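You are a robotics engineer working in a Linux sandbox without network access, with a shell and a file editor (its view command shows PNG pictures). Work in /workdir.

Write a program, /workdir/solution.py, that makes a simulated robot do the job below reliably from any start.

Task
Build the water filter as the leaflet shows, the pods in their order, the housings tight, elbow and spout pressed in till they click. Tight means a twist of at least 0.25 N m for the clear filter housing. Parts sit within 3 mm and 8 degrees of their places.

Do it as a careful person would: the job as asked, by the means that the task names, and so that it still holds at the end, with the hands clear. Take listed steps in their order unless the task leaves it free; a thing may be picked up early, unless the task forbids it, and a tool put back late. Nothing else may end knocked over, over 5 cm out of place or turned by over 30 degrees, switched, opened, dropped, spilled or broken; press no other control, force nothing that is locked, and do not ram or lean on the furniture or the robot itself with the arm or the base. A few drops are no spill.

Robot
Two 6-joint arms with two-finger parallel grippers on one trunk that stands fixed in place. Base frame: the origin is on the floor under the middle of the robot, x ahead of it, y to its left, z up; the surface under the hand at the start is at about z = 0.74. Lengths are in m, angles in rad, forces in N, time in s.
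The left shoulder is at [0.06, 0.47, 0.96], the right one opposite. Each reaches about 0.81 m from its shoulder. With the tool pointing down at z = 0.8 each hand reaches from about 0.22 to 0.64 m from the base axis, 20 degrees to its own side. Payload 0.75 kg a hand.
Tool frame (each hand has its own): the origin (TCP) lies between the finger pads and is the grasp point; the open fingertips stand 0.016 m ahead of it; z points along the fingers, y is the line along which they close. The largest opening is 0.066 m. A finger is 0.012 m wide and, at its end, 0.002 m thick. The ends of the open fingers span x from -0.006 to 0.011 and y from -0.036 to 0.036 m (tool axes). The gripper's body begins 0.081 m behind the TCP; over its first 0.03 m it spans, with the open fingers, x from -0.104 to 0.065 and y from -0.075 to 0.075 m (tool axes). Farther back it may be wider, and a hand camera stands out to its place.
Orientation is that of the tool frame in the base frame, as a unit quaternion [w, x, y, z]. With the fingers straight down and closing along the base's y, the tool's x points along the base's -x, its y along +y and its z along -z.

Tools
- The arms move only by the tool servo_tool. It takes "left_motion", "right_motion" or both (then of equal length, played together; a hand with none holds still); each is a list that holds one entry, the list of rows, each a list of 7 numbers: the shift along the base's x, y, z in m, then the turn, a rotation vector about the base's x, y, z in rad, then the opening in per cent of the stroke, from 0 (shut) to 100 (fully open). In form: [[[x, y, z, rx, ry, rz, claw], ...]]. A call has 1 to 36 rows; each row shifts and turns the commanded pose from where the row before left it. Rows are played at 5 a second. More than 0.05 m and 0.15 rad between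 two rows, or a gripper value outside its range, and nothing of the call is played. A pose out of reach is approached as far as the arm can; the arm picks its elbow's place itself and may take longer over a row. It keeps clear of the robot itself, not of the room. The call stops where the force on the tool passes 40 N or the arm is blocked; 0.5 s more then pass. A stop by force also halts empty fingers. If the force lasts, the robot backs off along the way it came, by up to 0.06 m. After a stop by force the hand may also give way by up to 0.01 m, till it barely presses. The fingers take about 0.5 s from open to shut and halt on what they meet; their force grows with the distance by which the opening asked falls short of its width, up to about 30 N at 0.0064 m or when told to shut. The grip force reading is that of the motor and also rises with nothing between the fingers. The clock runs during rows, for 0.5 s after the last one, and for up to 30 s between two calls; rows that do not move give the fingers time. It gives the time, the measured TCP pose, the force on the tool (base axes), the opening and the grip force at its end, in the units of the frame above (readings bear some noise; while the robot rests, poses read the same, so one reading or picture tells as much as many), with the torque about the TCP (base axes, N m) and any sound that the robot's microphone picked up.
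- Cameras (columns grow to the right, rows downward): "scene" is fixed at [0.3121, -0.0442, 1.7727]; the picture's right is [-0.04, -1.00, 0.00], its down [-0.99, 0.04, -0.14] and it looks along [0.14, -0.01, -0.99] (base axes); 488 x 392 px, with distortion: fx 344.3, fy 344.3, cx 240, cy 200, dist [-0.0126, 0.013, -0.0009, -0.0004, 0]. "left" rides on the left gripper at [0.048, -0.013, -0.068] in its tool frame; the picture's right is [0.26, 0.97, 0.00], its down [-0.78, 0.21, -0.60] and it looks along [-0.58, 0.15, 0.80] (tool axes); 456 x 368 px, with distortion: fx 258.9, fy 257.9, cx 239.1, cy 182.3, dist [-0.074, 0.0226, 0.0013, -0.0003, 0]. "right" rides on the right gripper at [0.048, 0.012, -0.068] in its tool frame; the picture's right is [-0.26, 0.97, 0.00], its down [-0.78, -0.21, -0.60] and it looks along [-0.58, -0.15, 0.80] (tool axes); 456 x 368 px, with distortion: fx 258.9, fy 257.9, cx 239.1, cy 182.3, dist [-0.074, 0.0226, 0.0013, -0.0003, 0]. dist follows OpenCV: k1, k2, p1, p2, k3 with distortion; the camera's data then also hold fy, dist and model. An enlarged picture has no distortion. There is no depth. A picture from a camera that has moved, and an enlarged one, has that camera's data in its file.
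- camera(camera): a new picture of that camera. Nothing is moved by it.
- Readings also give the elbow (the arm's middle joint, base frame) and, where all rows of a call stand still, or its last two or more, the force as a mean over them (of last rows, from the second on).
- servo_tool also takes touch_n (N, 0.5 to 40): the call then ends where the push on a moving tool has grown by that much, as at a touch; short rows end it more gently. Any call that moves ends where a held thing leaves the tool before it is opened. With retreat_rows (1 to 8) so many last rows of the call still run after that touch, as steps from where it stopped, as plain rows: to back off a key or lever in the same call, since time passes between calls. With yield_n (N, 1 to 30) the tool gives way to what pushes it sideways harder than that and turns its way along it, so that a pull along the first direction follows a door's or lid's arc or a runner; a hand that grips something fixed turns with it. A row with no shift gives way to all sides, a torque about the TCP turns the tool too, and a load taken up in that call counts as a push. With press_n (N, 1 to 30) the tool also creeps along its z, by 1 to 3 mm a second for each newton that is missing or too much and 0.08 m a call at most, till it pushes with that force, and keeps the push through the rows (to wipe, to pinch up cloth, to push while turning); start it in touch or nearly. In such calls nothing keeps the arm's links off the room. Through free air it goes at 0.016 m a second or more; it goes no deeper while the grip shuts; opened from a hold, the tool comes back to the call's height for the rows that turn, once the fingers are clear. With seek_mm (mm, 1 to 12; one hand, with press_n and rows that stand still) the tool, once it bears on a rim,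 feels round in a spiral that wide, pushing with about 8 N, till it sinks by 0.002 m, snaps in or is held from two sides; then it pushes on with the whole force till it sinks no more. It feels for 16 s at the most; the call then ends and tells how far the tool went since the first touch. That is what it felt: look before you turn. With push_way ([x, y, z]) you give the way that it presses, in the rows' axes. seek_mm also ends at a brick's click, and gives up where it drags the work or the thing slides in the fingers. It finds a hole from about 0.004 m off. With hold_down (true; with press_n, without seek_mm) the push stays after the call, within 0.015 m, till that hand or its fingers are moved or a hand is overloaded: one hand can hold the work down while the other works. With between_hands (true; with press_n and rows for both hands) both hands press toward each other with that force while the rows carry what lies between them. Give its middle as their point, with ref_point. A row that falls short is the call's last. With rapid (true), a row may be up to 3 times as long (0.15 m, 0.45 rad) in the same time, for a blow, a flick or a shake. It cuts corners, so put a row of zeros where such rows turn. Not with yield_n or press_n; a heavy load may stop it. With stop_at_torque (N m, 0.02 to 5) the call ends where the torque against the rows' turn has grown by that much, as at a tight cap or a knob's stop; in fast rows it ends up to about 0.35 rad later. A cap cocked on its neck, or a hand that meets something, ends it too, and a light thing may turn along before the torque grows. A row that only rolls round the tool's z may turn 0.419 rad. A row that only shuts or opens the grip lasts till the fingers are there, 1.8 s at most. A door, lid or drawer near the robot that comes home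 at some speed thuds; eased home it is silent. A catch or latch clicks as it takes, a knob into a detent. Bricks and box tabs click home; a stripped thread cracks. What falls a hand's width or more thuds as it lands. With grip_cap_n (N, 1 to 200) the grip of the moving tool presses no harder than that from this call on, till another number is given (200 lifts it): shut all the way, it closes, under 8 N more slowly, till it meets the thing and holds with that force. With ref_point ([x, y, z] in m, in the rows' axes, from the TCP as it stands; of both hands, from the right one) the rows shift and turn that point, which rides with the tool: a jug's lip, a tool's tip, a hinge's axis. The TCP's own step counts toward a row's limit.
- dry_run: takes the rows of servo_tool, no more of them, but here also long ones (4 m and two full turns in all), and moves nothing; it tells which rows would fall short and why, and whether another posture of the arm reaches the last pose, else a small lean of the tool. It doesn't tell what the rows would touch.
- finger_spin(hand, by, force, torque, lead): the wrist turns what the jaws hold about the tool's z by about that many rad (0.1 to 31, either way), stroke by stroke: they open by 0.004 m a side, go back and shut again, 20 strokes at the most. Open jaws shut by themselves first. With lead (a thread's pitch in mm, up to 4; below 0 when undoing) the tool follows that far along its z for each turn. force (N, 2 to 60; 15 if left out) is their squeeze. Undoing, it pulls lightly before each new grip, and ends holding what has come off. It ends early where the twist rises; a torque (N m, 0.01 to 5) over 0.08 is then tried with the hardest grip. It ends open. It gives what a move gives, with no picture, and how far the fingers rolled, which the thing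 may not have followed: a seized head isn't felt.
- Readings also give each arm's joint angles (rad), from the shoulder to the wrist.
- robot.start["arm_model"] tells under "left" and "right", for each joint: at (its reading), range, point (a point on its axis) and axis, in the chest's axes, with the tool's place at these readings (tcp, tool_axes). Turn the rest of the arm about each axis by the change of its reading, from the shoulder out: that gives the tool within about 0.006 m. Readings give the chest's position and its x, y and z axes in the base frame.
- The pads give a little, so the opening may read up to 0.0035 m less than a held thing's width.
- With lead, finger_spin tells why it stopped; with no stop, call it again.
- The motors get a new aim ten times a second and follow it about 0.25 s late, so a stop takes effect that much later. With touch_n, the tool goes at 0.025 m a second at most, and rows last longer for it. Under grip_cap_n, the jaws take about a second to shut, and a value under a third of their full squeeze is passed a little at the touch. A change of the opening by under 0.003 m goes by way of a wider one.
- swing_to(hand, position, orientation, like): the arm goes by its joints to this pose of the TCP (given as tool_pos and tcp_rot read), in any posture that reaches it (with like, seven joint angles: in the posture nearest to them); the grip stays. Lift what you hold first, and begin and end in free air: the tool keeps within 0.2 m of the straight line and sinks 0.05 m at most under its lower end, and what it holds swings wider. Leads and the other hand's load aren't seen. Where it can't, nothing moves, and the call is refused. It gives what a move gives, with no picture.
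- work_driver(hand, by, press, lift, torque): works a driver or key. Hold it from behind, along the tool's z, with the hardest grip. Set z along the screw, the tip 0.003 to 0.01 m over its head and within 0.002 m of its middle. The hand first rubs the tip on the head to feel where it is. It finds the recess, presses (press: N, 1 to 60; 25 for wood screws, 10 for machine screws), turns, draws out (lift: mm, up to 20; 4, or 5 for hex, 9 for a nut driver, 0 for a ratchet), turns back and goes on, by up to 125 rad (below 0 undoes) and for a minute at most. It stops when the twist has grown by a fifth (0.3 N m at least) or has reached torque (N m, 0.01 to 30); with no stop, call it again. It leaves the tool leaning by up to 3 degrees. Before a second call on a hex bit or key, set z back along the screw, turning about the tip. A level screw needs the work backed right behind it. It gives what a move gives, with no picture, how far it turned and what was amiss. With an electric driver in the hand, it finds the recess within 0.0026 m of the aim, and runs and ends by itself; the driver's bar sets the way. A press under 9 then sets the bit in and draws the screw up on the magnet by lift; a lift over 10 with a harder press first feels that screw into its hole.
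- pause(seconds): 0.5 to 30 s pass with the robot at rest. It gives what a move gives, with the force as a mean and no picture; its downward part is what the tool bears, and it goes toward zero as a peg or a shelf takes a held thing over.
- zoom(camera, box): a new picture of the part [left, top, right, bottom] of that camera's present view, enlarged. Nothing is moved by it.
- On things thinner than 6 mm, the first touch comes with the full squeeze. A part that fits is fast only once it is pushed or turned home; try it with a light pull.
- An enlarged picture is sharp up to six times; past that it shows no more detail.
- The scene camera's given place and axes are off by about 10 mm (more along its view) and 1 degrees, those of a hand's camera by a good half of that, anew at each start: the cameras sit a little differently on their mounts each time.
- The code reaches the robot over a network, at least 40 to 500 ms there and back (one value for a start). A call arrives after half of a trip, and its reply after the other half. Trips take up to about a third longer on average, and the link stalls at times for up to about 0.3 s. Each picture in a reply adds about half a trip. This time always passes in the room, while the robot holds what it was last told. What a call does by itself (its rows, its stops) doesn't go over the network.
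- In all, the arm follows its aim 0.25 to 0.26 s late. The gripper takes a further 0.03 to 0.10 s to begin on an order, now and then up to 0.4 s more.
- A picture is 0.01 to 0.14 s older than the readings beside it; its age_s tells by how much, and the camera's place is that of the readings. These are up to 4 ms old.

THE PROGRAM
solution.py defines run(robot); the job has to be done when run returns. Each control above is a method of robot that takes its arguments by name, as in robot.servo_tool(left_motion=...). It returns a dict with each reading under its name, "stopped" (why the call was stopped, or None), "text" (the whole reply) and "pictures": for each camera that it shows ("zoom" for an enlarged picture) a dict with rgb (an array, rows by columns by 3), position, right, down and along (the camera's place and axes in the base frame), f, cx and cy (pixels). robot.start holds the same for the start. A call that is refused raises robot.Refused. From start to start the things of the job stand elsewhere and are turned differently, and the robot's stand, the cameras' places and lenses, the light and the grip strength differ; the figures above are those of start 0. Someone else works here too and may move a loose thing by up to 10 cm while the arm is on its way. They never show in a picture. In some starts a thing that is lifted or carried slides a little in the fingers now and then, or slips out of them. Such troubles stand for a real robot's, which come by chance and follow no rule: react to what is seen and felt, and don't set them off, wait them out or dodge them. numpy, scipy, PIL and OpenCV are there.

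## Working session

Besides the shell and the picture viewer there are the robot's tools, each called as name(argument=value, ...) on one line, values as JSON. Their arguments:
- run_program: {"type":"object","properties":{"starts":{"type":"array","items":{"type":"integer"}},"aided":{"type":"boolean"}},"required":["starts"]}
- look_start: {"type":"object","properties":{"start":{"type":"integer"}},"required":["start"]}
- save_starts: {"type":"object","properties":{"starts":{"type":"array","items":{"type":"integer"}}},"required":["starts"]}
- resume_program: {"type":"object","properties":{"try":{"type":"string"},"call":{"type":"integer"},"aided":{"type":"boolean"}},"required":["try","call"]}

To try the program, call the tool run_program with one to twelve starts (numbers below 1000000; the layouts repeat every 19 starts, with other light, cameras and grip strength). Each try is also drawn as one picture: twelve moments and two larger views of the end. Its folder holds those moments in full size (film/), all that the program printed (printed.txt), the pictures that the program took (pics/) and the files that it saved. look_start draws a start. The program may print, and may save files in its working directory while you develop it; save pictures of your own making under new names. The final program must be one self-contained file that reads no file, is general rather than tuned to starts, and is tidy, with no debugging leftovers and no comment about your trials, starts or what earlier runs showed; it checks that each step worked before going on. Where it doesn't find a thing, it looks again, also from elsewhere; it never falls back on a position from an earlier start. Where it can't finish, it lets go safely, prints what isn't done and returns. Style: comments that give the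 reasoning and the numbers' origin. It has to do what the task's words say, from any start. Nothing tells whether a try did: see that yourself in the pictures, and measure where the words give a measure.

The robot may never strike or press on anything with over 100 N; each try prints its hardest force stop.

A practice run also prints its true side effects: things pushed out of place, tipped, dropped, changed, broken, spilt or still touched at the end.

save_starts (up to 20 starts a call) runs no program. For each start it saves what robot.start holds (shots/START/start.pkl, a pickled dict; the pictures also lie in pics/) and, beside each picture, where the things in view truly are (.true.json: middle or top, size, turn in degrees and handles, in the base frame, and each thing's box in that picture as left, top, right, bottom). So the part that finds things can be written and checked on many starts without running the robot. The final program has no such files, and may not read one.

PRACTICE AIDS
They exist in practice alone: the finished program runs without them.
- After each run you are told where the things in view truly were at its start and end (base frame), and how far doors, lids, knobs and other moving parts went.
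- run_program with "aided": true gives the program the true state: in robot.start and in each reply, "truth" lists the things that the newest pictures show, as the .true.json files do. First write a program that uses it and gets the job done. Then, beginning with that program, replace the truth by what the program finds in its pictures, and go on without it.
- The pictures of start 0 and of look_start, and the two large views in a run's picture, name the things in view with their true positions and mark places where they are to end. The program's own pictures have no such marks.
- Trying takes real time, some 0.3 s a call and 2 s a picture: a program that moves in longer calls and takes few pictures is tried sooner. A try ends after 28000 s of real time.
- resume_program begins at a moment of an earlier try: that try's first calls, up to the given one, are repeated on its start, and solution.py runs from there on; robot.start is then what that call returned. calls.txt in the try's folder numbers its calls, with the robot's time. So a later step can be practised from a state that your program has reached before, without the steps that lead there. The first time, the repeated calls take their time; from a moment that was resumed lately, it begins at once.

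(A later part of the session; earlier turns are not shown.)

```bash
cd /workdir && cat parts/80_job.py
```

```text
# ---------------------------------------------------------------- the job
REGRIP = 6      # what setting a part down and taking it up anew adds to a plan's cost


class Seat:
    """Where a part belongs.

    In mm: its place along the plate, the height of its foot when home and when it starts to
    enter, how far above home the fingers let go, and how far above the mouth it has to pass
    over other parts. column holds the seats of the tube that it goes on and of what is on that.
    """

    def __init__(self, plate, kind, y, foot, mouth, drop, over=0, column=()):
        self.plate, self.kind, self.y, self.column = plate, kind, y, column
        self.home = shift(MM * (y * Y + foot * Z))
        self.depth, self.drop, self.over = (mouth - foot) * MM, drop * MM, over * MM
        self.part = None

    def __str__(self):
        return self.kind.name + (f" at station {STATIONS.index(self.y) + 1}" if self.y in STATIONS else "")

    def foot(self, yaw=0.0):
        return self.plate.T @ self.home @ turn(Z, yaw)

    def top(self):
        return apply(self.part.T, self.kind.length * Z)

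    def mouth(self, yaw=0.0):
        T = self.foot(yaw) @ shift(self.depth * Z)
        if self.column:
            T[:2, 3] = self.column[0].top()[:2]
        return T

    def yaw(self, T):
        M = inv(self.foot()) @ T
        return np.arctan2(M[1, 0], M[0, 0]) * self.kind.pointed

    def height(self, part):
        return apply(inv(self.foot()), part.T[:3, 3])[2]

    def aside(self, part):
        return apply(inv(self.foot()), part.anchor) * (1 - Z)

    def holds(self, part, low=-2.2 * MM, high=2.2 * MM):
        """Whether the part stands here, inside the task's 3 mm and 8 degrees."""
        return norm(self.aside(part)) < 2.5 * MM + 2 * MM * (self.kind is TUBE) and (
            low < self.height(part) < high and part.tilt < 6.5 * DEG)

    def take(self, part):
        """Counts the part as done. Only what is on a tube has play to the side."""
        offset = self.aside(part) * bool(self.column) - SCREWED * (self.kind is HOUSING) * Z
        self.part, part.done, part.T = part, True, self.foot() @ shift(offset)


def leaflet_seats(plate):
    """All seats in the leaflet's order."""
    seats = [Seat(plate, RING, y, 0, BOSS, 5.5) for y in STATIONS]      # the fingertips reach below a ring
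    seats += [Seat(plate, TUBE, y, 0, BOSS, 1) for y in STATIONS]
    for kind, y in (*zip(CARTRIDGES, STATIONS), *product(PODS, STATIONS[2:]), *product([CAP], STATIONS)):
        column = [seat for seat in seats if seat.y == y and seat.kind is not RING]
        foot = BOSS + sum(seat.kind.length for seat in column[1:]) / MM
        seats.append(Seat(plate, kind, y, foot, TUBE.length / MM, 0.5, column=column))
    # A housing's home here is where it lands on the thread. The middle one is turned while there is most room.
    seats += [Seat(plate, HOUSING, y, 10.3, BOSS, -0.5, over=96) for y in sorted(STATIONS, key=abs)]
    return seats + [Seat(plate, kind, y, -STEM, 0, 3) for kind, y in zip((ELBOW, SPOUT), PORTS)]


class Job:
    def __init__(self, robot):
        self.sounds = []
        arms = [Arm(robot, side, self.sounds) for side in ("left", "right")]
        self.world = World(robot, arms)
        self.hands = [Hand(self.world, arm) for arm in arms]
        self.seats = []

    def persist(self, step, *arguments, tries=6):
        """Does a step; after a setback it frees the hands and has another go."""
        for left in range(tries)[::-1]:
            try:
                self.free_hands()
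                return step(*arguments)
            except Setback as setback:
                print(f"setback: {setback}")
                if not left:
                    raise

    def free_hands(self):
        for hand in self.hands:
            if hand.part and hand.empty():
                self.world.lose(hand.part)
                hand.part = None
            if hand.part and hand.part.holder:
                hand.release(hand.part.holder)
            elif hand.part:
                hand.lift()
                hand.study_load(hand.view())
                hand.set_down(hand.carry(self.ways_down(hand, self.rests(hand.part, anyhow=True))))
            hand.withdraw()
            hand.park()

    def get_ready(self):
        self.world.take_stock()
        self.seats = leaflet_seats(self.world.plate)

    # -- choosing moves

    def places(self, part, targets=None, without=(), added=()):
        """For each target (a pose of the part and its extra cost; else where it lies), both hands' sites."""
        if targets is None:
            ends = [part.T] + [swivel(part.T, part.middle, np.pi * part.T[:3, 0])] * part.shape.two_ended
            spins = [0] if part.shape.pointed else [0, 3.3, 6.7]     # these fill the gaps between the grips' bearings
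            targets = [(T @ turn(Z, spin * DEG), 0) for T in ends for spin in spins]
        obstacles = [[*hand.obstacles(part, *without), *added] for hand in self.hands]
        return [[Site(hand, Thing(part.shape, T), all_grasps(part.shape), things, extra)
                 for hand, things in zip(self.hands, obstacles)] for T, extra in targets]

    def access(self, part, **changes):
        """The cost of the easiest grasp of the part where it lies."""
        return best_site(sum(self.places(part, **changes), [])).cost

    def ways_down(self, hand, targets):
        grasps, obstacles = hand.grasps(), hand.obstacles()
        return [Site(hand, Thing(hand.part.shape, T), grasps, obstacles, extra) for T, extra in targets]

    def rests(self, part, anyhow=False):
        """Free poses on the board for a part that has to change hands or be taken another way.

        anyhow adds, as a last resort, poses with its present tilt.
        """
        world, kind = self.world, part.shape
        things = [thing for thing in world.things(part) if thing.shape not in (BOARD, TABLE)]
        loose = [other for other in world.parts if other is not part and not other.holder]
        spots = apply(world.board.T, grid(np.arange(-0.14, 0.05, 0.02), np.arange(-0.32, 0.33, 0.02), [0]))
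        # A ring is much easier to take from a bar than from the board.
        targets = [(bar.T @ shift(BAR.high[2] * Z), REGRIP) for bar in world.fixtures if kind is RING and bar.shape is BAR
                   and all(norm(other.middle - bar.middle) > 0.05 for other in world.parts if other is not part)]
        attitudes = [(turn(X, tilt), REGRIP * (1 + (kind is RING))) for tilt in kind.rests]
        for R, cost in attitudes + [(pose(part.T[:3, :3]), 10 * REGRIP)] * anyhow:
            lying = abs(R[2, 2]) < 0.9999
            for yaw in np.arange(0, 360, 30 if lying else 360) * DEG:
                poses = shift(spots) @ resting(kind, turn(Z, yaw) @ R)
                points = apply(poses, kind.surface[::4])
                room, elbow_room = (gaps(points.reshape(-1, 3), group, reach).reshape(len(poses), -1).min(1)
                                    for group, reach in ((things, 0.04), (loose, 0.1)))
                room = np.minimum(room, (BOARD.high - np.abs(apply(inv(world.board.T), points)))[..., :2].min((1, 2)))
                costs = np.where(room > 0.012, cost + 2 * lying + 60 * (0.04 - room) + 30 * (0.1 - elbow_room), np.inf)
                targets += [(poses[k], costs[k]) for k in peaks(-costs, spots, 0.05, 30)]
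        return targets

    @staticmethod
    def goals(seat):
        """A fitting may go in pointing any way, since it can be turned in its port."""
        yaws = np.arange(-180, 180, 20) * DEG if seat.kind.pointed else [0]
        return [(shift(seat.drop * Z) @ seat.foot(yaw), 3 * abs(yaw)) for yaw in yaws]

    def plan(self, part, seats, direct=True):
        """The next move on the part's way to one of the seats, and whether it ends there."""
        start, goal = self.places(part), self.places(part, [goal for seat in seats for goal in self.goals(seat)])
        straight = best_chain([start, goal]) if direct else NO_MOVE
        if straight.cost < 2.5 * REGRIP:
            return straight, True
        rests = self.places(part, self.rests(part))
        move = min(straight, best_chain([start, rests, goal]), key=lambda move: move.cost)
        if move is NO_MOVE:
            move = best_chain([start, rests, rests, goal])
        return move, move is straight and move is not NO_MOVE

    def candidates(self, seat):
        """The parts that could fill a seat; like parts go to their seats in the order they lie from left to right."""
        parts = [part for part in self.world.parts if part.shape is seat.kind and not part.done]
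        rank = sum(other.kind is seat.kind and not other.part and other.y < seat.y for other in self.seats)
        ys = sorted(part.middle[1] for part in parts)[:rank + 1]
        return sorted(parts, key=lambda part: abs(part.middle[1] - ys[-1]) + 0.1 * part.middle[0])

    def stroke(self, part, angle):
        """The best grasp for turning a standing part toward that angle, and how far it gets."""
        turns, best = np.linspace(0, angle, int(abs(angle) / (20 * DEG)) + 2), (np.inf, NO_MOVE, 0)
        for hand in self.hands:
            obstacles = hand.obstacles(part)
            sites = [Site(hand, Thing(part.shape, part.T @ turn(Z, yaw)), all_grasps(part.shape), obstacles, rise=0)
                     for yaw in turns]
            for count in range(2, len(turns) + 1):
                move = best_move(sites[:count], rigid=True)
                best = min(best, ((move.cost / count + 2) / (count - 1), move, turns[count - 1]), key=lambda way: way[0])
        if best[1] is NO_MOVE:
            raise Setback(f"there is no room to turn the {part.shape.name}")
        return best[1:]

    # -- the steps

    def relay(self, part, move):
        """Lays the part on the board where the move ends, or else as near as its hold allows."""
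        hand, target = move.sites[0].hand, move.sites[1].part
        hand.pick(part, move.sites[0], move.choices[0])
        hand.set_down(hand.carry(self.ways_down(hand, [(target.T, 0)])))
        hand.park()
        self.world.survey()

    def move_aside(self, part):
        move, _ = self.plan(part, [seat for seat in self.seats if seat.kind is part.shape and not seat.part], direct=False)
        if move is not NO_MOVE:
            self.relay(part, move)

    def uncover(self, part):
        """Moves a neighbour aside if that makes the part much easier to get at."""
        saving = self.access(part) - 2 * REGRIP
        for other in self.world.parts:
            if saving > 0 and other is not part and not other.holder and norm(other.middle - part.middle) < 0.16:
                if self.access(part, without=[other]) + self.access(other) < saving:
                    return self.move_aside(other)

    def raking(self, part, tube):
        """How best to push the part along the plate, toward the nearer arm, with the flank of the slanting tube."""
        way = np.sign(part.middle[1]) * self.world.plate.T[:3, 1]
        surface = apply(part.T, part.shape.surface)
        flank = part.middle + np.min((surface - part.middle) @ way) * way
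        flank[2], best = surface[:, 2].min() + 7 * MM, NO_MOVE
        for start, slant, push in product(self.places(tube)[0], (0.3, 0.6, 1.0), (0.06, 0.04, 0.02)):
            hand, back = start.hand, unit((start.hand.arm.shoulder - flank) * (1 - Z))
            ends = [Site(hand, Thing(TUBE, along(Z + slant * back, flank - 8 * MM * back + distance * way)),
                         start.grasps, hand.obstacles(part), 28 - 4 * slant - 400 * push, 0.03) for distance in (-0.024, push)]
            best = min(best, best_move([start, *ends], best.cost), key=lambda move: move.cost)
        return best

    def rake_in(self):
        """Borrows a tube from its rack to get at what lies too far behind the plate for any fingers."""
        world = self.world
        for _ in range(4):
            self.free_hands()
            world.survey()
            stranded = [part for part in world.parts if self.access(part, without=world.parts) == np.inf]
            tubes = [part for part in world.parts if part.shape is TUBE and part.holder]
            ways = [(self.raking(part, tube), part, tube) for part, tube in product(stranded, tubes)]
            if all(move is NO_MOVE for move, _, _ in ways):
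                return
            move, part, tube = min(ways, key=lambda way: way[0].cost)
            hand, rack, hole = move.sites[0].hand, tube.holder, Seat(world.plate, TUBE, 0, 0, STEM, 1)
            hole.home = inv(world.plate.T) @ min((rack.T @ T for _, T in HOLDERS[0][1]), key=lambda T: norm((T - tube.T)[:3, 3]))
            hand.pick(tube, move.sites[0], move.choices[0])
            world.lose(part)
            hand.rake(move.sites[1:], move.choices[1:])
            self.place(tube, move, hole)
            tube.holder = rack

    def fetch_early(self):
        """Brings to the front what would be hard to get at behind the growing filter."""
        self.world.survey()
        kinds = [seat.kind for seat in self.seats]
        for part in sorted((part for part in self.world.parts if not part.holder), key=self.access):
            earlier = self.seats[:kinds.index(part.shape) + kinds.count(part.shape) - 1]
            used = [other for other in self.world.parts if other.shape in kinds[:kinds.index(part.shape)]]
            later = self.access(part, without=used, added=[Thing(seat.kind, seat.foot()) for seat in earlier])
            if later > 2 * REGRIP and part in self.world.parts:
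                self.uncover(part)
            if later > REGRIP and part in self.world.parts and self.access(part) + REGRIP < later:
                self.move_aside(part)

    def occupant(self, seat):
        """The part that is at the seat, freshly measured; one that is missing may have dropped onto it."""
        world, T = self.world, seat.foot()
        for part in [part for part in world.parts if part.shape is seat.kind and not part.done]:
            if norm((part.T - T)[:2, 3]) < 0.015:
                world.lose(part)
                T = part.T
        part = Part(seat.kind, T, world.plate)
        if seat.kind in world.missing and world.inspect(part):
            world.add(part)
            return part

    def look_round(self):
        """Searches for what is missing from other sides."""
        views = []
        for hand in self.hands:
            for outlook in OUTLOOKS[::3]:
                hand.look_out(*outlook)
                views.append(self.world.view(hand.eye))
            hand.park()
        self.world.survey(views)

    def gauge(self, seat):
        """Measures how the seat's tube leans. It has about a millimetre of play in the boss and in each part on it."""
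        tube, foot = seat.column[0].part, seat.column[0].foot()[:3, 3]
        guide = seat.column[-1].top() - foot if seat.column[1:] else 2 * BOSS * MM * Z
        tube.T = along(guide, foot)
        freedom = Freedom(tube, (0.4 * MM, 0.4 * MM, 0.4 * MM), np.array([1, 1, 0]) * MM / guide[2])
        if not self.world.inspect(tube, freedom):
            freedom.use(np.zeros(6))

    def place(self, part, move, seat):
        hand = move.sites[0].hand
        for _ in range(4):
            if seat.column:
                hand.park()
                self.gauge(seat)
            if not hand.part:
                hand.pick(part, move.sites[0], move.choices[0])
            if hand.insert(seat, seat.yaw(hand.carry(self.ways_down(hand, self.goals(seat))))):
                return
            hand.lift()
        raise Setback(f"the {seat} does not go in")

    def bring(self, seat):
        """Gets a part to stand in the seat."""
        for _ in range(8):
            self.free_hands()
            there = self.occupant(seat)
            # A housing may have been screwed down already, and a fitting stands higher till it is pressed in.
            if there and seat.holds(there, -2.2 * MM - SCREWED * (seat.kind is HOUSING), (2.2 + 3 * seat.kind.pointed) * MM):
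                return there
            self.world.survey()
            if not self.candidates(seat):
                self.look_round()
            for part in [there] if there else self.candidates(seat):
                self.uncover(part)
                move, direct = self.plan(part, [seat]) if part in self.world.parts else (NO_MOVE, False)
                if move is not NO_MOVE:
                    break
            else:
                raise Setback(f"no {seat.kind.name} is within reach")
            if direct:
                self.place(part, move, seat)
            else:
                self.relay(part, move)
        raise Setback(f"the {seat} does not sit right")

    def straighten(self, stack):
        """Centres what is on a tube before the housing covers it; pods shear at the least touch."""
        top, part = stack[-2], stack[-2].part
        for left in range(3)[::-1]:
            self.free_hands()
            freedom = flat(part, 3 * MM, 0)
            if not self.world.inspect(part, freedom):
                freedom.use(np.zeros(6))
            offset = top.aside(part)
            for seat in (top.column[0], *stack):
                seat.part.T = seat.foot() @ shift(offset * min(seat.home[2, 3] / top.home[2, 3], 1))
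                seat.take(seat.part)
            move = best_site(self.places(part, [(part.T, 0)])[0]) if left and norm(offset) > 1.7 * MM else NO_MOVE
            if move is NO_MOVE:
                return
            hand = move.sites[0].hand
            hand.reach_for(part, move.sites[0], move.choices[0], by_plate=True)
            hand.grasp(part, move.sites[0], move.choices[0])
            for seat in stack:
                seat.part.done = False      # while they move, they are no landmarks
            hand.line_up(top, shift((MM - top.depth) * Z), 0.9 * MM)
            hand.release(self.world.plate)
            top.take(part)

    def screw_on(self, seat, part):
        height = seat.height(part)
        part.T = seat.foot() @ shift(height * Z)
        move, angle = self.stroke(part, -159 * DEG)
        move.sites[0].hand.screw(part, move, angle, (min(height, 0) + SCREWED - MM) / PITCH * 2 * np.pi)
        self.free_hands()
        part.T = seat.foot() @ shift(-0.7 * SCREWED * Z)
        if not (self.world.inspect(part) and seat.holds(part, -SCREWED - 2.5 * MM, -SCREWED + 1.8 * MM)):
            raise Setback(f"the {seat} is stuck short of its ring")

    def snap_in(self, seat, part):
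        """Turns a fitting in its port till it points at the robot, and presses it home."""
        heard, presses = False, 0
        for _ in range(7):
            # A snap can go unheard right after a pop. Loose, the spout leans and the elbow stands a millimetre high.
            heard = latched(self.sounds) if self.sounds else heard
            snug = part.tilt < 1.4 * DEG if seat.kind is SPOUT else seat.height(part) < 0.6 * MM
            yaw = seat.yaw(part.T)
            if sum([heard, snug, presses > 1]) > 1 and seat.holds(part) and abs(yaw) < 5.5 * DEG:
                return
            # The long spout has to swing round on the side away from the housings.
            outward = np.sign(seat.y) * np.pi / 2 * (seat.kind is SPOUT)
            wanted, part.T = wrap(-yaw - outward) + outward, seat.foot(yaw) @ shift(MM * Z)
            move, angle = self.stroke(part, wanted)
            hand = move.sites[0].hand
            self.sounds.clear()
            hand.reach_for(part, move.sites[0], move.choices[0], by_plate=True)
            hand.grasp(part, move.sites[0], move.choices[0])
            if abs(yaw) < 3.5 * DEG or hand.point(seat, angle, angle == wanted):
                hand.press()
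                presses += 1
            else:
                hand.release(self.world.plate)
            self.free_hands()
            part.T = seat.foot(seat.yaw(part.T))
            if not self.world.inspect(part):
                break
        raise Setback(f"the {seat} has not clicked home")

    def fill(self, seat):
        part = self.bring(seat)
        if seat.kind is HOUSING:
            self.screw_on(seat, part)
        elif seat.kind.pointed:
            self.snap_in(seat, part)
        seat.take(part)
        self.sounds.clear()

    def build(self):
        self.persist(self.get_ready)
        for hand in self.hands:
            self.persist(hand.calibrate)
        self.persist(self.rake_in)
        self.persist(self.fetch_early)
        for seat in self.seats:
            if seat.kind is HOUSING:
                self.persist(self.straighten, [other for other in self.seats if other.column and other.y == seat.y])
            self.persist(self.fill, seat)


def run(robot):
    job = Job(robot)
    try:
        job.build()
    except Setback:
        print("not done:", ", ".join(str(seat) for seat in job.seats if not seat.part) or "the whole job")
    try:
        job.persist(job.free_hands)
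    except Setback:
        print("not done: getting the hands clear")
```

```bash
cd /workdir && cat parts/70_hand.py
```

```text
# ---------------------------------------------------------------- what one hand can do
# For the calibration: bearing from the shoulder (degrees outward), reach, height,
# the spot along the plate that is looked at, and the roll. They spread all six joints.
OUTLOOKS = ((-10, 0.47, 0.98, 0.09, -25), (-30, 0.33, 1.03, 0.06, 25), (-45, 0.48, 1.03, 0.04, 50),
            (-65, 0.5, 0.99, 0.0, 15), (-55, 0.36, 0.99, 0.06, -30), (-38, 0.54, 0.98, 0.09, -40),
            (-22, 0.54, 0.98, 0.11, -55), (-28, 0.52, 0.97, 0.06, 0), (-10, 0.52, 1.0, 0.09, 15))
HOVER = 7 * MM
PITCH, SCREWED = 2 * MM, 6.6 * MM    # a housing sinks that far with each turn, and in all
THREAD = 1.4 * SCREWED / PITCH * 2 * np.pi
TIGHT = 0.33            # N m: a third more than the task asks


def latched(sounds):
    """A fitting snaps as it goes home and pops if it comes loose again."""
    return sounds[-1:] in (["snap"], ["click"])


class Hand:
    def __init__(self, world, arm):
        self.world, self.arm, self.eye = world, arm, world.eyes[arm]
        self.other = next(eye for eye in world.eyes.values() if eye is not self.eye)
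        # What it holds, that part's pose in the tool's frame, its width and the spot of it between the pads.
        self.part = self.hold = self.width = self.spot = None
        self.mishaps = []       # tool poses at which something went wrong

    def obstacles(self, *but):
        return self.world.things(self.part, *but) + self.other.arm.bodies()

    def travel(self, q):
        load = apply(self.hold, self.part.shape.surface) if self.part else np.zeros((0, 3))
        self.arm.play(self.arm.tour(route(self.arm, q, self.obstacles(), load)))
        if self.part:
            self.part.T = self.arm.tool() @ self.hold

    def lift(self):
        """Goes up till the fingers and their load are free."""
        arm = self.arm
        rise = headroom(Thing(self.part.shape, arm.tool() @ self.hold), self.obstacles()) if self.part else 0.04
        arm.play([raised(arm, arm.goal, height) for height in arm.tool()[2, 3] + rise * eased(int(rise / 0.012) + 2)])

    def park(self):
        """Stands out of the scene camera's way, with the plate in view between the open fingers."""
        arm, plate = self.arm, self.world.plate
        place = np.array([0.33, 0.44 * arm.sign - 0.01, 1.0])
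        x, y, _ = (plate.T[:3, 3] if plate else 0.55 * X) - place
        q = arm.joints(shift(place) @ leaning(np.arctan2(y, x), 42 * DEG))
        arm.opening = 0 if self.part else STROKE
        if plate and norm(q - arm.goal) > 0.1:
            self.travel(q)
        if arm.adrift:
            arm.swing(q)
        arm.trim = np.zeros(6)

    def look_out(self, bearing, reach, height, aside, roll):
        arm = self.arm
        place = arm.shoulder * (1 - Z) + apply(turn(Z, bearing * DEG * arm.sign), reach * X) + height * Z
        x, y, z = apply(self.world.plate.T, aside * arm.sign * Y) - place
        tilt = np.arctan2(np.hypot(x, y), -z) - 14 * DEG
        arm.play(arm.tour(arm.follow([shift(place) @ leaning(np.arctan2(y, x), tilt, roll * DEG * arm.sign)])))

    def calibrate(self):
        arm, world, shots = self.arm, self.world, []
        for outlook in (None, *OUTLOOKS):
            if outlook:
                self.look_out(*outlook)
            shots.append((arm.q, self.eye.snap(), world.blockers(self.eye)))
        if self.eye.calibrate(shots, world.landmarks(), world.things()) > 2:
            raise Setback(f"the {arm.side} arm's pictures disagree")

    # -- looking

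    def view(self):
        view = self.world.view(self.eye)
        view.shaded = True
        return view

    def sees(self, part, tilt):
        """Measures a loose part, which may be tilted that much more or less; tells whether it is there."""
        freedom = Freedom(part, 3 * MM, (tilt, tilt, 0.08), shift(part.anchor))
        return fit([freedom], [part], [self.view()], self.world.things())[0] > 0.38

    def slippage(self, slide=2 * MM, swing=0.06):
        """How the held part may have moved: mostly along the pads, and about the line between them."""
        return Freedom(self.part, (slide, 0.6 * MM, slide), (swing / 3, swing, swing / 3), self.arm.tool() @ shift(PADS))

    def study_load(self, *views):
        """Measures how the part is held; tells whether it was made out."""
        if self.empty():
            raise Setback(f"the {self.part.shape.name} has slipped out")
        part, tool = self.part, self.arm.tool()
        part.T = tool @ shift(-apply(self.hold, self.spot) * Y) @ self.hold     # the fingers centre it
        guesses = [(0, self.slippage()), (0, self.slippage(8 * MM, 0.25)), (-18 * MM, self.slippage(6 * MM, 0.15))]
        seen = best_fit(part, views, self.world.things(), guesses) > 0.35
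        if seen:
            self.hold = inv(tool) @ part.T
        part.T = tool @ self.hold
        return seen

    def study_site(self, spot):
        """Measures the plate round a spot, and the held part, with this hand's camera and from the side."""
        world, own, loads = self.world, self.view(), [self.part] if self.part else []
        for part in loads:
            part.T = self.arm.tool() @ self.hold
        points = np.vstack([spot + 0.02 * spokes(1, 1), *(apply(part.T, part.shape.box) for part in loads)])
        cameras = [self.other] + [world.camera for part in loads if part.shape.pointed]    # a turn shows from above
        outer = [world.view(camera, around(points)) for camera in cameras]
        base, others = world.assembly()
        freedoms = [world.register(view, base, others) for view in outer]
        # The plate is taken to be where this arm finds it, so that the arm's small errors drop out.
        whole = Freedom(base, 2 * MM, (0.004, 0.004, 0.012), shift(spot), riders=outer)
        fit([whole], [base, *loads], [own, *outer], others)
        if loads and not self.study_load(own, *outer):
            raise Setback(f"the {self.part.shape.name} is not as it was taken")
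        freedoms += [self.slippage() for _ in loads]
        if fit([whole, *freedoms], [base, *loads], [own, *outer], others, roam=False)[0] < 0.25:
            raise Setback("the base plate is not where it was")
        before, world.plate.T = world.plate.T, base.T
        world.carry_along(world.plate, before, loads)
        if loads:
            self.hold = inv(self.arm.tool()) @ self.part.T

    def empty(self):
        return self.part is None or self.arm.width < 0.5 * self.width

    # -- taking up and letting go

    def reach_for(self, part, site, choice, by_plate=False):
        """Brings the open fingers round the part, going by what the hand's camera shows of it, or of the plate."""
        arm = self.arm
        expected = part.T = site.part.T
        arm.opening, site.part = site.grasps.openings[choice], part
        self.travel(arm.follow([site.stops(choice)[1]])[0])
        level = min(abs(abs(tilt) - part.tilt) for tilt in (0, np.pi, *part.shape.rests)) < 0.01
        for _ in range(3):
            at, back, _ = site.stops(choice)
            arm.settle(back, at, 1.3 * MM, 3)
            if by_plate:
                self.study_site(part.anchor)
            else:
                part.T = expected
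                if not self.sees(part, 0.012 if level else 0.06):
                    part.T = expected
                    self.world.doubted.append(part)
                    self.world.lose(part)
                    raise Setback(f"the {part.shape.name} is not where it was")
            if norm((site.stops(choice)[0] - at)[:3, 3]) < 2.2 * MM:
                break
        at = site.stops(choice)[0]
        bite = apply(part.T, part.shape.surface)[:, 2].max() - apply(at, finger_points(arm.width)[0])[:, 2].min()
        # To get a ring that lies flat, the fingertips have to be right down on the ground.
        self.advance(shift(-3 * MM * Z) @ at if bite < 5 * MM else at)

    def advance(self, T, speed=0.07):
        """Slides to T, and makes up for what the arm stays short."""
        arm = self.arm
        way = unit((T - arm.tool(arm.goal))[:3, 3])
        arm.slide(T, speed)
        short = (T - arm.tool())[:3, 3] @ way
        if short > 1.3 * MM:
            arm.slide(shift(min(short, 4 * MM) * way) @ T)

    def grasp(self, part, site, choice):
        arm, width = self.arm, site.grasps.widths[choice]
        arm.grip(0)
        if not -4.5 * MM < arm.width - width < 2.5 * MM:     # the pads give, so the opening reads less
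            arm.grip(site.grasps.openings[choice])
            raise Setback(f"the fingers did not get the {part.shape.name}")
        self.part, self.width, self.spot = part, width, apply(site.grasps.poses[choice], PADS)
        self.hold = inv(arm.tool()) @ part.T

    def pick(self, part, site, choice):
        self.mishaps.append(site.stops(choice)[0])
        self.reach_for(part, site, choice)
        self.grasp(part, site, choice)
        part.holder = None
        self.arm.slide(shift(site.rise * Z) @ self.arm.tool(self.arm.goal))
        self.study_load(self.view())
        self.mishaps.pop()

    def grasps(self):
        return present_grasps(self.part.shape, self.hold, self.width)

    def release(self, holder=None):
        """Takes any push off the part, opens and draws back."""
        arm, part, grasps, tool = self.arm, self.part, self.grasps(), self.arm.tool()
        part.T, part.holder = tool @ self.hold, holder
        if norm((arm.tool(arm.goal) - tool)[:3, 3]) > 4.5 * MM:
            arm.slide(tool)
        self.part = None
        self.world.seen.pop(part, None)
        arm.grip(grasps.openings[0])
        arm.slide(drawn_back(arm.tool(arm.goal), grasps.backs[0]), 0.08)

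    def withdraw(self):
        """Gets the fingers away from whatever they are at."""
        arm = self.arm
        if gaps(apply(arm.tool(), finger_points(arm.width)[0]), self.world.things(), 0.02).min() < 0.015:
            arm.grip(max(arm.opening, arm.width + 0.018))
            try:
                arm.slide(drawn_back(arm.tool(arm.goal), 0.045))
            except Setback:
                self.lift()

    def upright_at(self, T):
        """The tool pose that has the held part at T, up to a turn about the axis of a round one."""
        if not self.part.shape.pointed:
            now = self.arm.tool(self.arm.goal) @ self.hold
            T = pose(rot(arc(now[:3, 2], T[:3, 2])) @ now[:3, :3], T[:3, 3])
        return T @ inv(self.hold)

    def carry(self, sites):
        """Takes the held part to just above the best of the sites; gives its pose there."""
        move = best_site(sites)
        if move is NO_MOVE:
            raise Setback(f"the {self.part.shape.name} cannot be put there as it is held")
        at, _, lifted = move.sites[0].stops(move.choices[0])
        self.travel(self.arm.follow([lifted])[0])
        return at @ self.hold

    def set_down(self, T):
        part = self.part
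        self.study_load(self.view())
        self.arm.settle(self.upright_at(shift(0.012 * Z) @ T), within=2 * MM, tries=2)
        self.arm.slide(self.upright_at(shift(-MM * Z) @ T), 0.03)
        self.release()
        self.world.lose(part)       # it may roll or tip, so it is searched for afresh

    def rake(self, sites, choices):
        """Draws the held tube's end from one site to the other."""
        tools = [site.stops(choice)[0] for site, choice in zip(sites, choices)]
        first, last = (shift((site.part.T - T @ self.hold)[:3, 3]) @ T for site, T in zip(sites, tools))
        self.travel(self.arm.follow([shift(sites[0].rise * Z) @ first])[0])
        self.arm.settle(first, last, 2 * MM, 2)
        self.arm.slide(last, 0.04)
        self.lift()

    # -- putting into place

    def insert(self, seat, yaw):
        """Lowers the held part onto its seat and lets go; tells whether it went in."""
        arm, part = self.arm, self.part
        depth = min(seat.depth - seat.drop, 9 * MM)
        self.study_site(seat.mouth()[:3, 3])
        if part.tilt > 8 * DEG:         # it has swung in the fingers, so the arm's posture must be chosen anew
            return False
        if seat.over:
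            self.line_up(seat, shift((seat.over + HOVER) * Z), 1.8 * MM)
        if part.shape is RING:
            self.hook(seat, depth)
        else:
            self.line_up(seat, shift(HOVER * Z) @ turn(Z, yaw), 1.1 * MM)
            self.advance(self.upright_at(shift(-depth * Z) @ seat.mouth(yaw)), 0.035)
        if not self.entered(seat, depth):
            self.mishaps.append(self.upright_at(seat.foot(yaw)))
            return False
        if seat.depth - seat.drop > depth + MM:
            if seat.column:     # the tube leans in its hole: stand it up first, or it would bind
                arm.slide(self.upright_at(shift((seat.depth - depth - 4 * MM) * Z) @ seat.foot(yaw)))
            self.advance(self.upright_at(shift(seat.drop * Z) @ seat.foot(yaw)), 0.05)
            if part.shape is TUBE and (arm.tool() @ self.hold - seat.foot())[2, 3] > 5 * MM:
                return False    # let go now, it would topple
        miss = (seat.foot() - arm.tool() @ self.hold)[:3, 3]
        if norm(miss) > seat.drop + 0.012:
            raise Setback(f"the {part.shape.name} has gone astray")
        if seat.column and norm(miss[:2]) > 1.5 * MM:     # nothing but the hand centres a stack of pods
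            arm.settle(self.upright_at(shift(2 * MM * Z) @ seat.foot()), within=1.2 * MM, tries=3)
        self.release(self.world.plate)
        return True

    def line_up(self, seat, offset, within):
        """Holds the part at that offset from the mouth, by what the cameras see of the two."""
        for attempt in range(1, 5):
            self.arm.settle(self.upright_at(seat.mouth() @ offset), within=within, tries=4)
            self.study_site(seat.mouth()[:3, 3])
            miss = inv(seat.mouth() @ offset) @ self.part.T
            if norm(miss[:3, 3] * (1, 1, 0.25)) < within * attempt ** 0.3 and miss[2, 2] > np.cos(3 * DEG):
                return

    def hook(self, seat, depth):
        """Slips the ring over its boss.

        Lowered level, a ring that is a millimetre off swivels between the pads and hangs on the rim.
        So its near side is dipped and drawn against the boss, which lets the far side pass.
        """
        ahead = unit(np.cross((inv(seat.mouth()) @ self.arm.tool())[:3, 1], Z))
        first, *rest = (shift(forward * MM * ahead + up * Z) @ turn(np.cross(ahead, Z), dip * DEG) for forward, up, dip in (
            (-4.5, HOVER, 10), (-4.5, -3.5 * MM, 10), (3, -3.5 * MM, 10), (1.5, -depth, 0)))     # mm, m, degrees
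        self.line_up(seat, first, 1.1 * MM)
        for offset in rest:
            self.arm.slide(self.upright_at(seat.mouth() @ offset), 0.035)

    def entered(self, seat, depth):
        """Whether the part has passed the mouth; if it sits on the rim, it is first stirred a little."""
        arm, part = self.arm, self.part

        def sunk():
            return (seat.mouth() - arm.tool() @ self.hold)[2, 3]
        if sunk() < 0.5 * depth:
            centre = arm.tool(arm.goal)
            arm.play(arm.follow([*(shift(4 * MM * spokes(1, 0.5)) @ centre), centre]))
        self.study_site(seat.mouth()[:3, 3])
        enough = 2.5 * MM if part.shape is RING else 0.5 * depth    # a ring slides off the boss's chamfer by itself
        return sunk() > enough and part.tilt < 11 * DEG and norm((part.T - seat.mouth())[:2, 3]) < 6 * MM

    def twist(self, angle, about, step, **options):
        """Turns the tool about the upright line through a point, step radians a row."""
        start = self.arm.tool(self.arm.goal)
        rows = int(abs(angle) / step) + 2
        self.arm.play(self.arm.follow(swivel(start, about, np.outer(np.arange(1, rows + 1) / rows, angle * Z))), **options)

    def screw(self, part, move, angle, slack):
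        """Turns a housing stroke by stroke, till two strokes running have ended at the torque.

        slack is how far it surely runs free. Past that the strokes are slow, since a stop comes late.
        """
        arm, site, choice, turned, stops = self.arm, move.sites[0], move.choices[0], 0, 0
        self.reach_for(part, site, choice, by_plate=True)
        start, axis = site.stops(choice)[0], part.middle
        while turned < THREAD:
            self.grasp(part, site, choice)
            try:
                self.twist(angle, axis, 0.13 if turned - angle < slack and not stops else 0.05, stop_at_torque=TIGHT)
                stops = 0
            except Stopped:
                if "torque" not in str(arm.reply["stopped"]):
                    raise
                stops += 1
            stroke = abs(step_between(start, arm.tool())[5])
            if stops > 1 and stroke < 25 * DEG:
                return self.release(self.world.plate)
            turned, self.part, arm.opening = turned + max(stroke, 25 * DEG), None, STROKE
            way_back = np.outer(np.linspace(-stroke, 0, int(stroke / 0.14) + 2), Z)
            arm.play([arm.goal, arm.goal, *arm.follow(swivel(start, axis, way_back))])
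            if norm((arm.tool() - start)[:3, 3] * (1, 1, 0.5)) > 2.2 * MM:
                arm.settle(start, swivel(start, axis, -0.1 * angle * Z), 1.5 * MM, 2)
        raise Setback("the housing does not get tight")

    def point(self, seat, angle, last):
        """Turns the held fitting in its port; tells whether this last stroke has made it point the right way."""
        arm, part = self.arm, self.part
        arm.slide(shift(3 * MM * Z) @ arm.tool(arm.goal))       # so that it does not snap in on the way
        self.twist(angle, part.T[:3, 3], 0.1)
        for _ in range(3 * last):
            self.study_site(part.anchor)
            if abs(seat.yaw(part.T)) < 3 * DEG:
                return True
            self.twist(-seat.yaw(part.T), part.T[:3, 3], 0.03)
        return False

    def press(self):
        """Pushes straight down, harder and harder, till the held part is heard to snap in, and lets go."""
        arm = self.arm
        rest, give = arm.aim, -arm.jacobian(arm.q)[2] / STIFFNESS
        for force in range(3, 18, 2):     # it takes about 6 N, and the pads slide at about 15
            if not latched(arm.sounds):
                arm.send(np.linspace(arm.aim, rest + force * give, 4)[1:])
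        arm.opening = self.grasps().openings[0]     # shut fingers would draw it out as the push ends
        arm.send(np.linspace(arm.aim, rest, 4))
        self.release(self.world.plate)
```

```bash
cd /workdir && cat parts/10_maths.py parts/20_shapes.py parts/25_kit.py
```

```text
"""Builds the three-stage water filter with two arms."""
import re
from collections import namedtuple
from copy import copy
from functools import cache
from itertools import combinations, product

import cv2
import numpy as np
from scipy.optimize import least_squares
from scipy.spatial import ConvexHull, cKDTree
from scipy.spatial.transform import Rotation

X, Y, Z = np.eye(3)
MM = 1e-3
DEG = np.pi / 180


class Setback(Exception):
    """A step went wrong; the caller looks again and has another go."""


# ---------------------------------------------------------------- poses
# A pose is a 4x4 matrix. All helpers also take stacks of their arguments.

def norm(v):
    return np.sqrt(np.sum(np.square(v), -1))


def unit(v):
    v = np.asarray(v, float)
    return v / (norm(v)[..., None] + 1e-12)


def wrap(angle):
    return (angle + np.pi) % (2 * np.pi) - np.pi


def rot(vector):
    vector = np.asarray(vector, float)
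    return Rotation.from_rotvec(vector.reshape(-1, 3)).as_matrix().reshape(vector.shape + (3,))


def rotvec(R):
    return Rotation.from_matrix(R[..., :3, :3]).as_rotvec()


def pose(R=np.eye(3), p=(0, 0, 0)):
    T = np.zeros(np.broadcast_shapes(np.shape(R)[:-2], np.shape(p)[:-1]) + (4, 4))
    T[..., :3, :3], T[..., :3, 3], T[..., 3, 3] = R, p, 1
    return T


def shift(p):
    return pose(p=p)


def turn(axis, angle):
    return pose(rot(np.multiply.outer(angle, axis)))


def inv(T):
    R = np.swapaxes(T[..., :3, :3], -1, -2)
    return pose(R, -(R @ T[..., :3, 3:])[..., 0])


def apply(T, points):
    origin = T[:3, 3] if T.ndim == 2 else T[..., None, :3, 3]
    return np.asarray(points, float) @ np.swapaxes(T[..., :3, :3], -1, -2) + origin


def nudged(T, step):
    """T shifted by step[:3] and turned about its own origin by step[3:], in base axes."""
    step = np.asarray(step, float)
    return pose(rot(step[..., 3:]) @ T[..., :3, :3], T[..., :3, 3] + step[..., :3])


def step_between(A, B):
    return np.concatenate([(B - A)[..., :3, 3], rotvec(B @ inv(A))], -1)


def swivel(T, point, vector):
    """T turned by a rotation vector about a point."""
    return shift(point) @ pose(rot(vector)) @ shift(-np.asarray(point)) @ T


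def angle_between(a, b):
    return np.arctan2(norm(np.cross(a, b)), np.sum(a * b, -1))


def arc(a, b):
    """The shortest rotation vector that takes direction a to direction b."""
    axis = np.cross(a, b)
    return (unit(axis) if norm(axis) > 1e-9 else X) * angle_between(a, b)


def along(axis, p=(0, 0, 0)):
    """A pose at p whose z is the given axis."""
    return pose(rot(arc(Z, unit(axis))), p)


def leaning(heading, tilt, roll=0.0):
    """Tool pose whose fingers point down, raised by tilt toward the heading."""
    return turn(Z, heading) @ turn(Y, np.pi - np.asarray(tilt)) @ turn(Z, roll)


def grid(*axes):
    return np.stack(np.meshgrid(*axes, indexing="ij"), -1).reshape(-1, len(axes))
# ---------------------------------------------------------------- shapes
# One description of each thing serves to recognise it, to tell what it hides
# from a camera and to keep the arms off it. Sizes are given in millimetres.

class Solid:
    """A convex block from its corners (x, y, z), or a body turned about z from a convex section (r, z).

    shows names the edges that pictures have of it: "all", "outline", "sides" or None.
    """

    def __init__(self, corners, colour=None, at=np.eye(4), shows="all", opaque=True):
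        hull = ConvexHull(np.array(corners, float) * MM)
        self.hull, self.corners = hull, hull.points[hull.vertices]
        self.faces = np.unique(hull.equations.round(7), axis=0)
        self.turned = self.corners.shape[1] == 2
        self.colour, self.at, self.back, self.shows, self.opaque = colour, at, inv(at), shows, opaque
        self.creases = self.rims() if self.turned else self.ridges()

    def moved(self, T):
        twin = copy(self)
        twin.at, twin.back = T @ self.at, inv(T @ self.at)
        return twin

    def distance(self, points):
        """Negative inside; outside it errs only on the short side."""
        p = apply(self.back, points)
        if self.turned:
            p = np.stack([np.hypot(p[:, 0], p[:, 1]), p[:, 2]], -1)
        planes = (self.faces[:, :-1] @ p.T + self.faces[:, -1:]).max(0)
        box = norm(p - np.clip(p, self.hull.min_bound, self.hull.max_bound))
        return np.where(planes > 0, np.maximum(planes, box), planes)

    def rims(self):
        """Samples of the edges: place, direction and the normals of the two faces that meet there."""
        sides = unit(np.roll(self.corners, -1, 0) - self.corners)
        found = []
        for (r, z), before, after in zip(self.corners, np.roll(sides, 1, 0), sides):
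            if r > 0:
                out = spokes(r, 1.2 * MM)
                found.append(np.stack([r * out + z * Z, np.cross(Z, out),
                                       before[1] * out - before[0] * Z, after[1] * out - after[0] * Z], 1))
        return np.concatenate(found)

    def ridges(self):
        hull, found = self.hull, []
        for i, neighbours in enumerate(hull.neighbors):
            for j in neighbours[neighbours > i]:
                normals = hull.equations[[i, j], :3]
                if normals[0] @ normals[1] < 0.99:
                    a, b = hull.points[np.intersect1d(hull.simplices[i], hull.simplices[j])]
                    found.append(np.stack(np.broadcast_arrays(dotted(a, b, 2 * MM), unit(b - a), *normals), 1))
        return np.concatenate(found)

    def edges(self, eye):
        """Place, direction and outward side of the edges that face an eye."""
        eye = apply(self.back, eye)
        place, way, first, second = np.moveaxis(self.creases, 1, 0)
        a, b = (np.sum((eye - place) * normal, 1) > 0 for normal in (first, second))
        keep = {"all": a | b, "outline": a ^ b}.get(self.shows, np.zeros_like(a))
        found = [np.stack([place, way, first + second], 1)[keep]]
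        r = self.hull.max_bound[0]
        heights = self.corners[self.corners[:, 0] == r, 1]
        if self.turned and self.shows and len(heights) == 2 and norm(eye[:2]) > r:
            for angle in np.arctan2(eye[1], eye[0]) + np.array([1, -1]) * np.arccos(r / norm(eye[:2])):
                out = np.cos(angle) * X + np.sin(angle) * Y
                line = dotted(*(r * out + np.outer(heights, Z)), 1.2 * MM)
                found.append(np.stack(np.broadcast_arrays(line, Z, out), 1))
        found = np.concatenate(found) @ self.at[:3, :3].T
        found[:, 0] += self.at[:3, 3]
        return found

    def surface(self, spacing):
        if self.turned:
            section = np.concatenate([dotted(a, b, spacing)[1:]
                                      for a, b in zip(self.corners, np.roll(self.corners, 1, 0))])
            return apply(self.at, np.concatenate([r * spokes(r, spacing) + z * Z for r, z in section if r >= 0]))
        corners = apply(self.at, self.corners)
        points = np.concatenate([corners] + [dotted(a, b, spacing)[1:-1] for a, b in combinations(corners, 2)])
        return points[self.distance(points) > -0.1 * MM]


def spokes(r, spacing):
    angles = np.linspace(0, 2 * np.pi, 4 * max(2, int(1.6 * r / spacing)), endpoint=False)
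    return np.outer(np.cos(angles), X) + np.outer(np.sin(angles), Y)


def dotted(a, b, spacing):
    return np.linspace(a, b, int(norm(b - a) / spacing) + 2)


def block(x, y, z, colour=None, **options):
    return Solid(grid(x, y, z), colour, **options)


def drum(r, low, high, colour=None, bevel=0, bore=0, mouth=0, **options):
    """A cylinder with bevelled rims and, if asked, a bore with a chamfered mouth."""
    inner = bore or bevel - r
    return Solid([corner for z, way in ((low, 1), (high, -1)) for corner in
                  ((r - bevel, z), (r, z + way * bevel), (inner + mouth, z), (inner, z + way * mouth))],
                 colour, **options)


def rod(a, b, r):
    a, b = np.array(a, float), np.array(b, float)
    return drum(r, 0, norm(b - a), at=along(b - a, a * MM), shows="sides")


class Shape:
    def __init__(self, name, solids, spacing=8 * MM):
        self.name, self.solids = name, solids
        points = np.concatenate([solid.surface(spacing) for solid in solids])
        self.surface = points[np.unique((points / (0.4 * spacing)).round(), axis=0, return_index=True)[1]]
        self.low, self.high = points.min(0), points.max(0)
        self.box, self.middle = grid(*zip(self.low, self.high)), (self.low + self.high) / 2

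    def edges(self, eye):
        found = [solid.edges(eye) for solid in self.solids]
        colours = [list(COLOURS).index(solid.colour) for solid in self.solids]
        return np.concatenate(found), np.repeat(colours, [len(edges) for edges in found])


class Thing:
    """A shape at a pose."""

    def __init__(self, shape, T):
        self.shape, self.T = shape, T

    @property
    def middle(self):
        return apply(self.T, self.shape.middle)


def nearby(points, things, reach, opaque=False):
    """For each thing that some of the points may be within reach of: it, those points' numbers and distances."""
    if not len(points) or not things:
        return
    things, columns = list(things), np.ascontiguousarray(points.T)
    boxes = apply(np.array([thing.T for thing in things]), [thing.shape.box for thing in things])
    lows, highs = boxes.min(1) - reach, boxes.max(1) + reach
    for k in np.flatnonzero(np.all((lows < columns.max(1)) & (highs > columns.min(1)), 1)):
        index = np.flatnonzero(np.all((columns > lows[k, :, None]) & (columns < highs[k, :, None]), 0))
        solids = [solid for solid in things[k].shape.solids if solid.opaque or not opaque]
        if len(index) and solids:
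            local = apply(inv(things[k].T), points[index])
            yield things[k], index, np.min([solid.distance(local) for solid in solids], 0)


def gaps(points, things, reach=0.01):
    """Each point's distance from the nearest of the things, up to reach."""
    gap = np.full(len(points), reach)
    for _, index, distance in nearby(points, things, reach):
        gap[index] = np.minimum(gap[index], distance)
    return gap
# ---------------------------------------------------------------- the kit
# Sizes and colours of the kit, as measured in enlarged pictures. A colour is its hue
# and the tolerance on it in degrees, then the ranges of its saturation and of its
# brightness, with the base plate taken as white.
COLOURS = {
    None: (0, 999, -1, 2, -1, 9),
    "red": (8, 11, 0.38, 2, 0.12, 9),
    "orange": (23, 8, 0.56, 2, 0.2, 9),
    "yellow": (48, 9, 0.5, 2, 0.2, 9),
    "green": (125, 30, 0.22, 2, 0.08, 9),
    "blue": (220, 18, 0.28, 2, 0.1, 9),
    "purple": (272, 22, 0.24, 2, 0.1, 9),
    "white": (0, 999, -1, 0.19, 0.33, 9),
    "black": (0, 999, -1, 0.3, -1, 0.4),
    "wood": (31, 14, 0.25, 0.7, 0.15, 9),
}
# Heights. The plate fixes the frame that all is measured in, so only their differences count.
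TABLE_TOP, BOARD_TOP, PLATE_TOP = 0.74, 0.752, 0.7817
STATIONS, PORTS = (90, 0, -90), (152.3, -152.3)   # along the plate, from IN to OUT
BOSS, STEM = 14, 18

PLATE = Shape("base plate", [
    block((-45.4, 45.4), (-175.5, 175.5), (-29.7, 0), "white"),
    *(Solid([(23.5, 0), (23.5, 12), (21.5, BOSS), (7, BOSS), (5.5, 12.5), (5.5, 0)], "white", shift(y * MM * Y))
      for y in STATIONS),
    *(drum(15, 0, 0.1, colour, bore=8.6, at=shift(y * MM * Y), shows="outline")
      for y, colour in zip(PORTS, ("green", "black")))])
BOARD = Shape("board", [block((-168, 168), (-351, 351), (-12, 0), "wood")], 0.05)


class Kind(Shape):
    """A kind of part. Its origin is the middle of its foot, and z points up when it is in place.

    rests: the tilts about its x (degrees) at which it lies still on a flat surface.
    grips: see Grip, the better ones first.
    """

    def __init__(self, name, solids, rests, grips, two_ended=False, pointed=False):
        super().__init__(name, solids)
        self.rests, self.grips, self.two_ended, self.pointed = np.array(rests) * DEG, grips, two_ended, pointed
        self.length = self.high[2]
        self.anchor = solids[0].surface(4 * MM).mean(0)    # the spot that pictures tell best


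# Where the pads take a part, in mm: the height on its axis, its width there and how far ahead
# of the TCP that spot lies (the fingers end at 16). cost marks the less secure grips; the
# fingertip ones are for parts at the edge of the reach. pitches are the angles between the
# fingers and the axis, bearings the sides that the hand can come from, aside is how far
# the spot is off the axis, and edgeward how far it is off the pads' middle line.
Grip = namedtuple("Grip", "height width ahead cost pitches bearings aside edgeward",
                  defaults=(0, [*range(-150, 0, 10), *range(0, 120, 5), *range(120, 190, 10)], range(0, 360, 10), 0, 0))

RING = Kind("ring", [Solid([(26 + 2 * np.cos(a), 2 + 2 * np.sin(a)) for a in np.arange(16) * np.pi / 8],
                           "red", shows="outline")], [0],
            [Grip(2, 56, 11.5), Grip(2.6, 56, 14.7, 3, edgeward=3)], two_ended=True)
TUBE = Kind("tube", [drum(5, 0, 103, bevel=1)], [90], [Grip(76, 10, 7), Grip(70, 10, 14.5, 3)], two_ended=True)
CARTRIDGES = [Kind(f"{colour} cartridge", [drum(19.5, 0, 80, colour, 1, 5.5, 2)], [0, 90],
                   [Grip(60, 39, 8), Grip(40, 39, 9, 1), Grip(69, 39, 11, 4)], two_ended=True) for colour in ("white", "black")]
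PODS = [Kind(f"{colour} pod", [drum(19.4, 0, 20, colour, 1, 5.5, 2), drum(19.5, 1, 3), drum(19.5, 17, 19)], [0, 90],
             [Grip(12, 39, 10), Grip(15, 39, 12.5, 3)], two_ended=True)
        for colour in ("orange", "green", "yellow", "purple")]
CAP = Kind("cap", [drum(10, 0, 16, "blue", 1), drum(18, 0, 3, "blue")], [0, 122, 180],
           [Grip(11.5, 20, 12), Grip(1.5, 36, 12, 3), Grip(13, 20, 13, 3, range(24, 64))])
HOUSING = Kind("housing", [drum(29, 0, 14, "white", 0.3, 23.7), Solid(
    [(-22, 14), (28, 14), (28, 107), (26.3, 111.3), (22, 113), (-22, 113)], opaque=False, shows="outline")],
    [0, 90.6, 180], [Grip(84, 56, 8), Grip(56, 56, 9, 1), Grip(41, 56, 11, 4), Grip(32, 56, 13, 7), Grip(24, 56, 13, 8)])
ELBOW = Kind("elbow", [Solid([(-8, 18), (10, 18), (10, 40.2), (8, 42.2), (-8, 42.2)], "green"), drum(6, 0, 18, "green"),
                       drum(8, 0, 27, "green", 1, 4, at=along(-X, 32.7 * MM * Z))], [92, -92],
             [Grip(32.5, 20, 9, bearings=[*range(-30, 40, 10), *range(150, 220, 10)]),
              Grip(32.7, 37, 12, 1.5, bearings=(90, -90), aside=-8.5)], pointed=True)
BEND = [(0, 0, 42), *((x + 25 * np.cos(a), 0, 119.3 + 25 * np.sin(a)) for x, begin in ((-25, 0), (-31, 90))
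                      for a in (begin + np.linspace(0, 90, 5)) * DEG), (-56, 0, 109)]
SPOUT = Kind("spout", [Solid([(-8, 18), (10, 18), (10, 40.2), (8, 42.2), (-8, 42.2)]), drum(6, 0, 18),
                       *(rod(a, b, 4.8) for a, b in zip(BEND, BEND[1:]))],
             [92, -92], [Grip(31, 20, 9), Grip(31, 20, 12, 1.5)], pointed=True)

RACK = Shape("rack", [block((-76, 76), (-17, 17), (0, 24), "wood")])
BAR = Shape("bar", [block((-36, 36), (-10, 10), (0, 8), "wood")])
PAGE = turn(Y, -61 * DEG)
LEAFLET = Shape("leaflet", [
    Solid([(x, y, z) for x, z in ((1, -2), (150, 267), (200, -2)) for y in (-209, 209)], shows=None),
    block((1, 308), (-209, 209), (-2, 0), "white", at=PAGE, shows="outline")], 0.05)
# Its printed frame and its view from above tell the sheet's rim from the other lines.
PRINT = [block((11, 98), (-200, 200), (-0.1, 0), "white", at=PAGE, shows="outline"),
         block((32, 69), (-195.5, -57), (-0.1, 0), at=PAGE, shows="outline"),
         *(drum(10.5, -0.1, 0, "white", at=PAGE @ shift(MM * (50.5 * X + y * Y)), shows="outline")
           for y in (-91.5, -127, -162))]
# The table stands in a corner of the room. These two are given from the board's middle.
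TABLE = Shape("table", [block((-215, 540), (-700, 700), (-60, -12), shows=None)], 0.5)
WALL = Shape("wall", [block((-700, 540), (-900, -660), (-60, 900), shows=None, opaque=False)], 0.5)
TRUNK = Shape("trunk", [block((-300, 190), (-620, 620), (600, 835), shows=None, opaque=False)], 0.5)
# Cloths and a tray lie on either side of the board; these blocks keep the arms above them.
CLUTTER = Shape("clutter", [block((-200, 400), (395, 700), (-12, 55), shows=None, opaque=False),
                            block((-200, 440), (-700, -354), (-12, 25), shows=None)], 0.5)
# The holders that the kit comes in, with the places of the parts on them.
HOLDERS = [(RACK, [(TUBE, shift(MM * (x * X + 6 * Z))) for x in (-53, 0, 53)]),
           (RACK, [(ELBOW, shift(MM * (6 * Z - 53 * X))), (SPOUT, shift(MM * (6 * Z + 53 * X)) @ turn(Z, np.pi))]),
           *[(BAR, [(RING, shift(8 * MM * Z))])] * 3]

# The gripper in the tool's frame; a finger is given as z, span in x and thickness, its tip at y = 0.
FINGER = ((16, (-2.5, 8.5), 2), (0, (-9, 14), 10), (-20, (-17, 20), 19), (-50, (-29, 29), 26), (-73, (-22, 22), 26))
FINGERS = [Shape("finger", [Solid([corner for z, xs, thick in FINGER for x in xs for corner in (
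    (x, side * 0.05 * (16 - z), z), (0.8 * x, side * thick, z))])], 10 * MM) for side in (1, -1)]
PALMS = [Shape("palm", [
    block((-20, 20), (-75, 75), (-100, -73)),       # rail
    Solid([(x, y, z) for x, z in ((20, -100), (20, -88), (53, -70), (57, -70), (65, -83), (54, -94))
           for y in ys]),                           # camera
    block((-42, 30), (-35, 35), (-200, -85)),       # motor and wrist
    block((-118, -40), (-30, 30), (-140, -92))],    # bracket
    18 * MM) for ys in ((-24, -4), (4, 24))]
```

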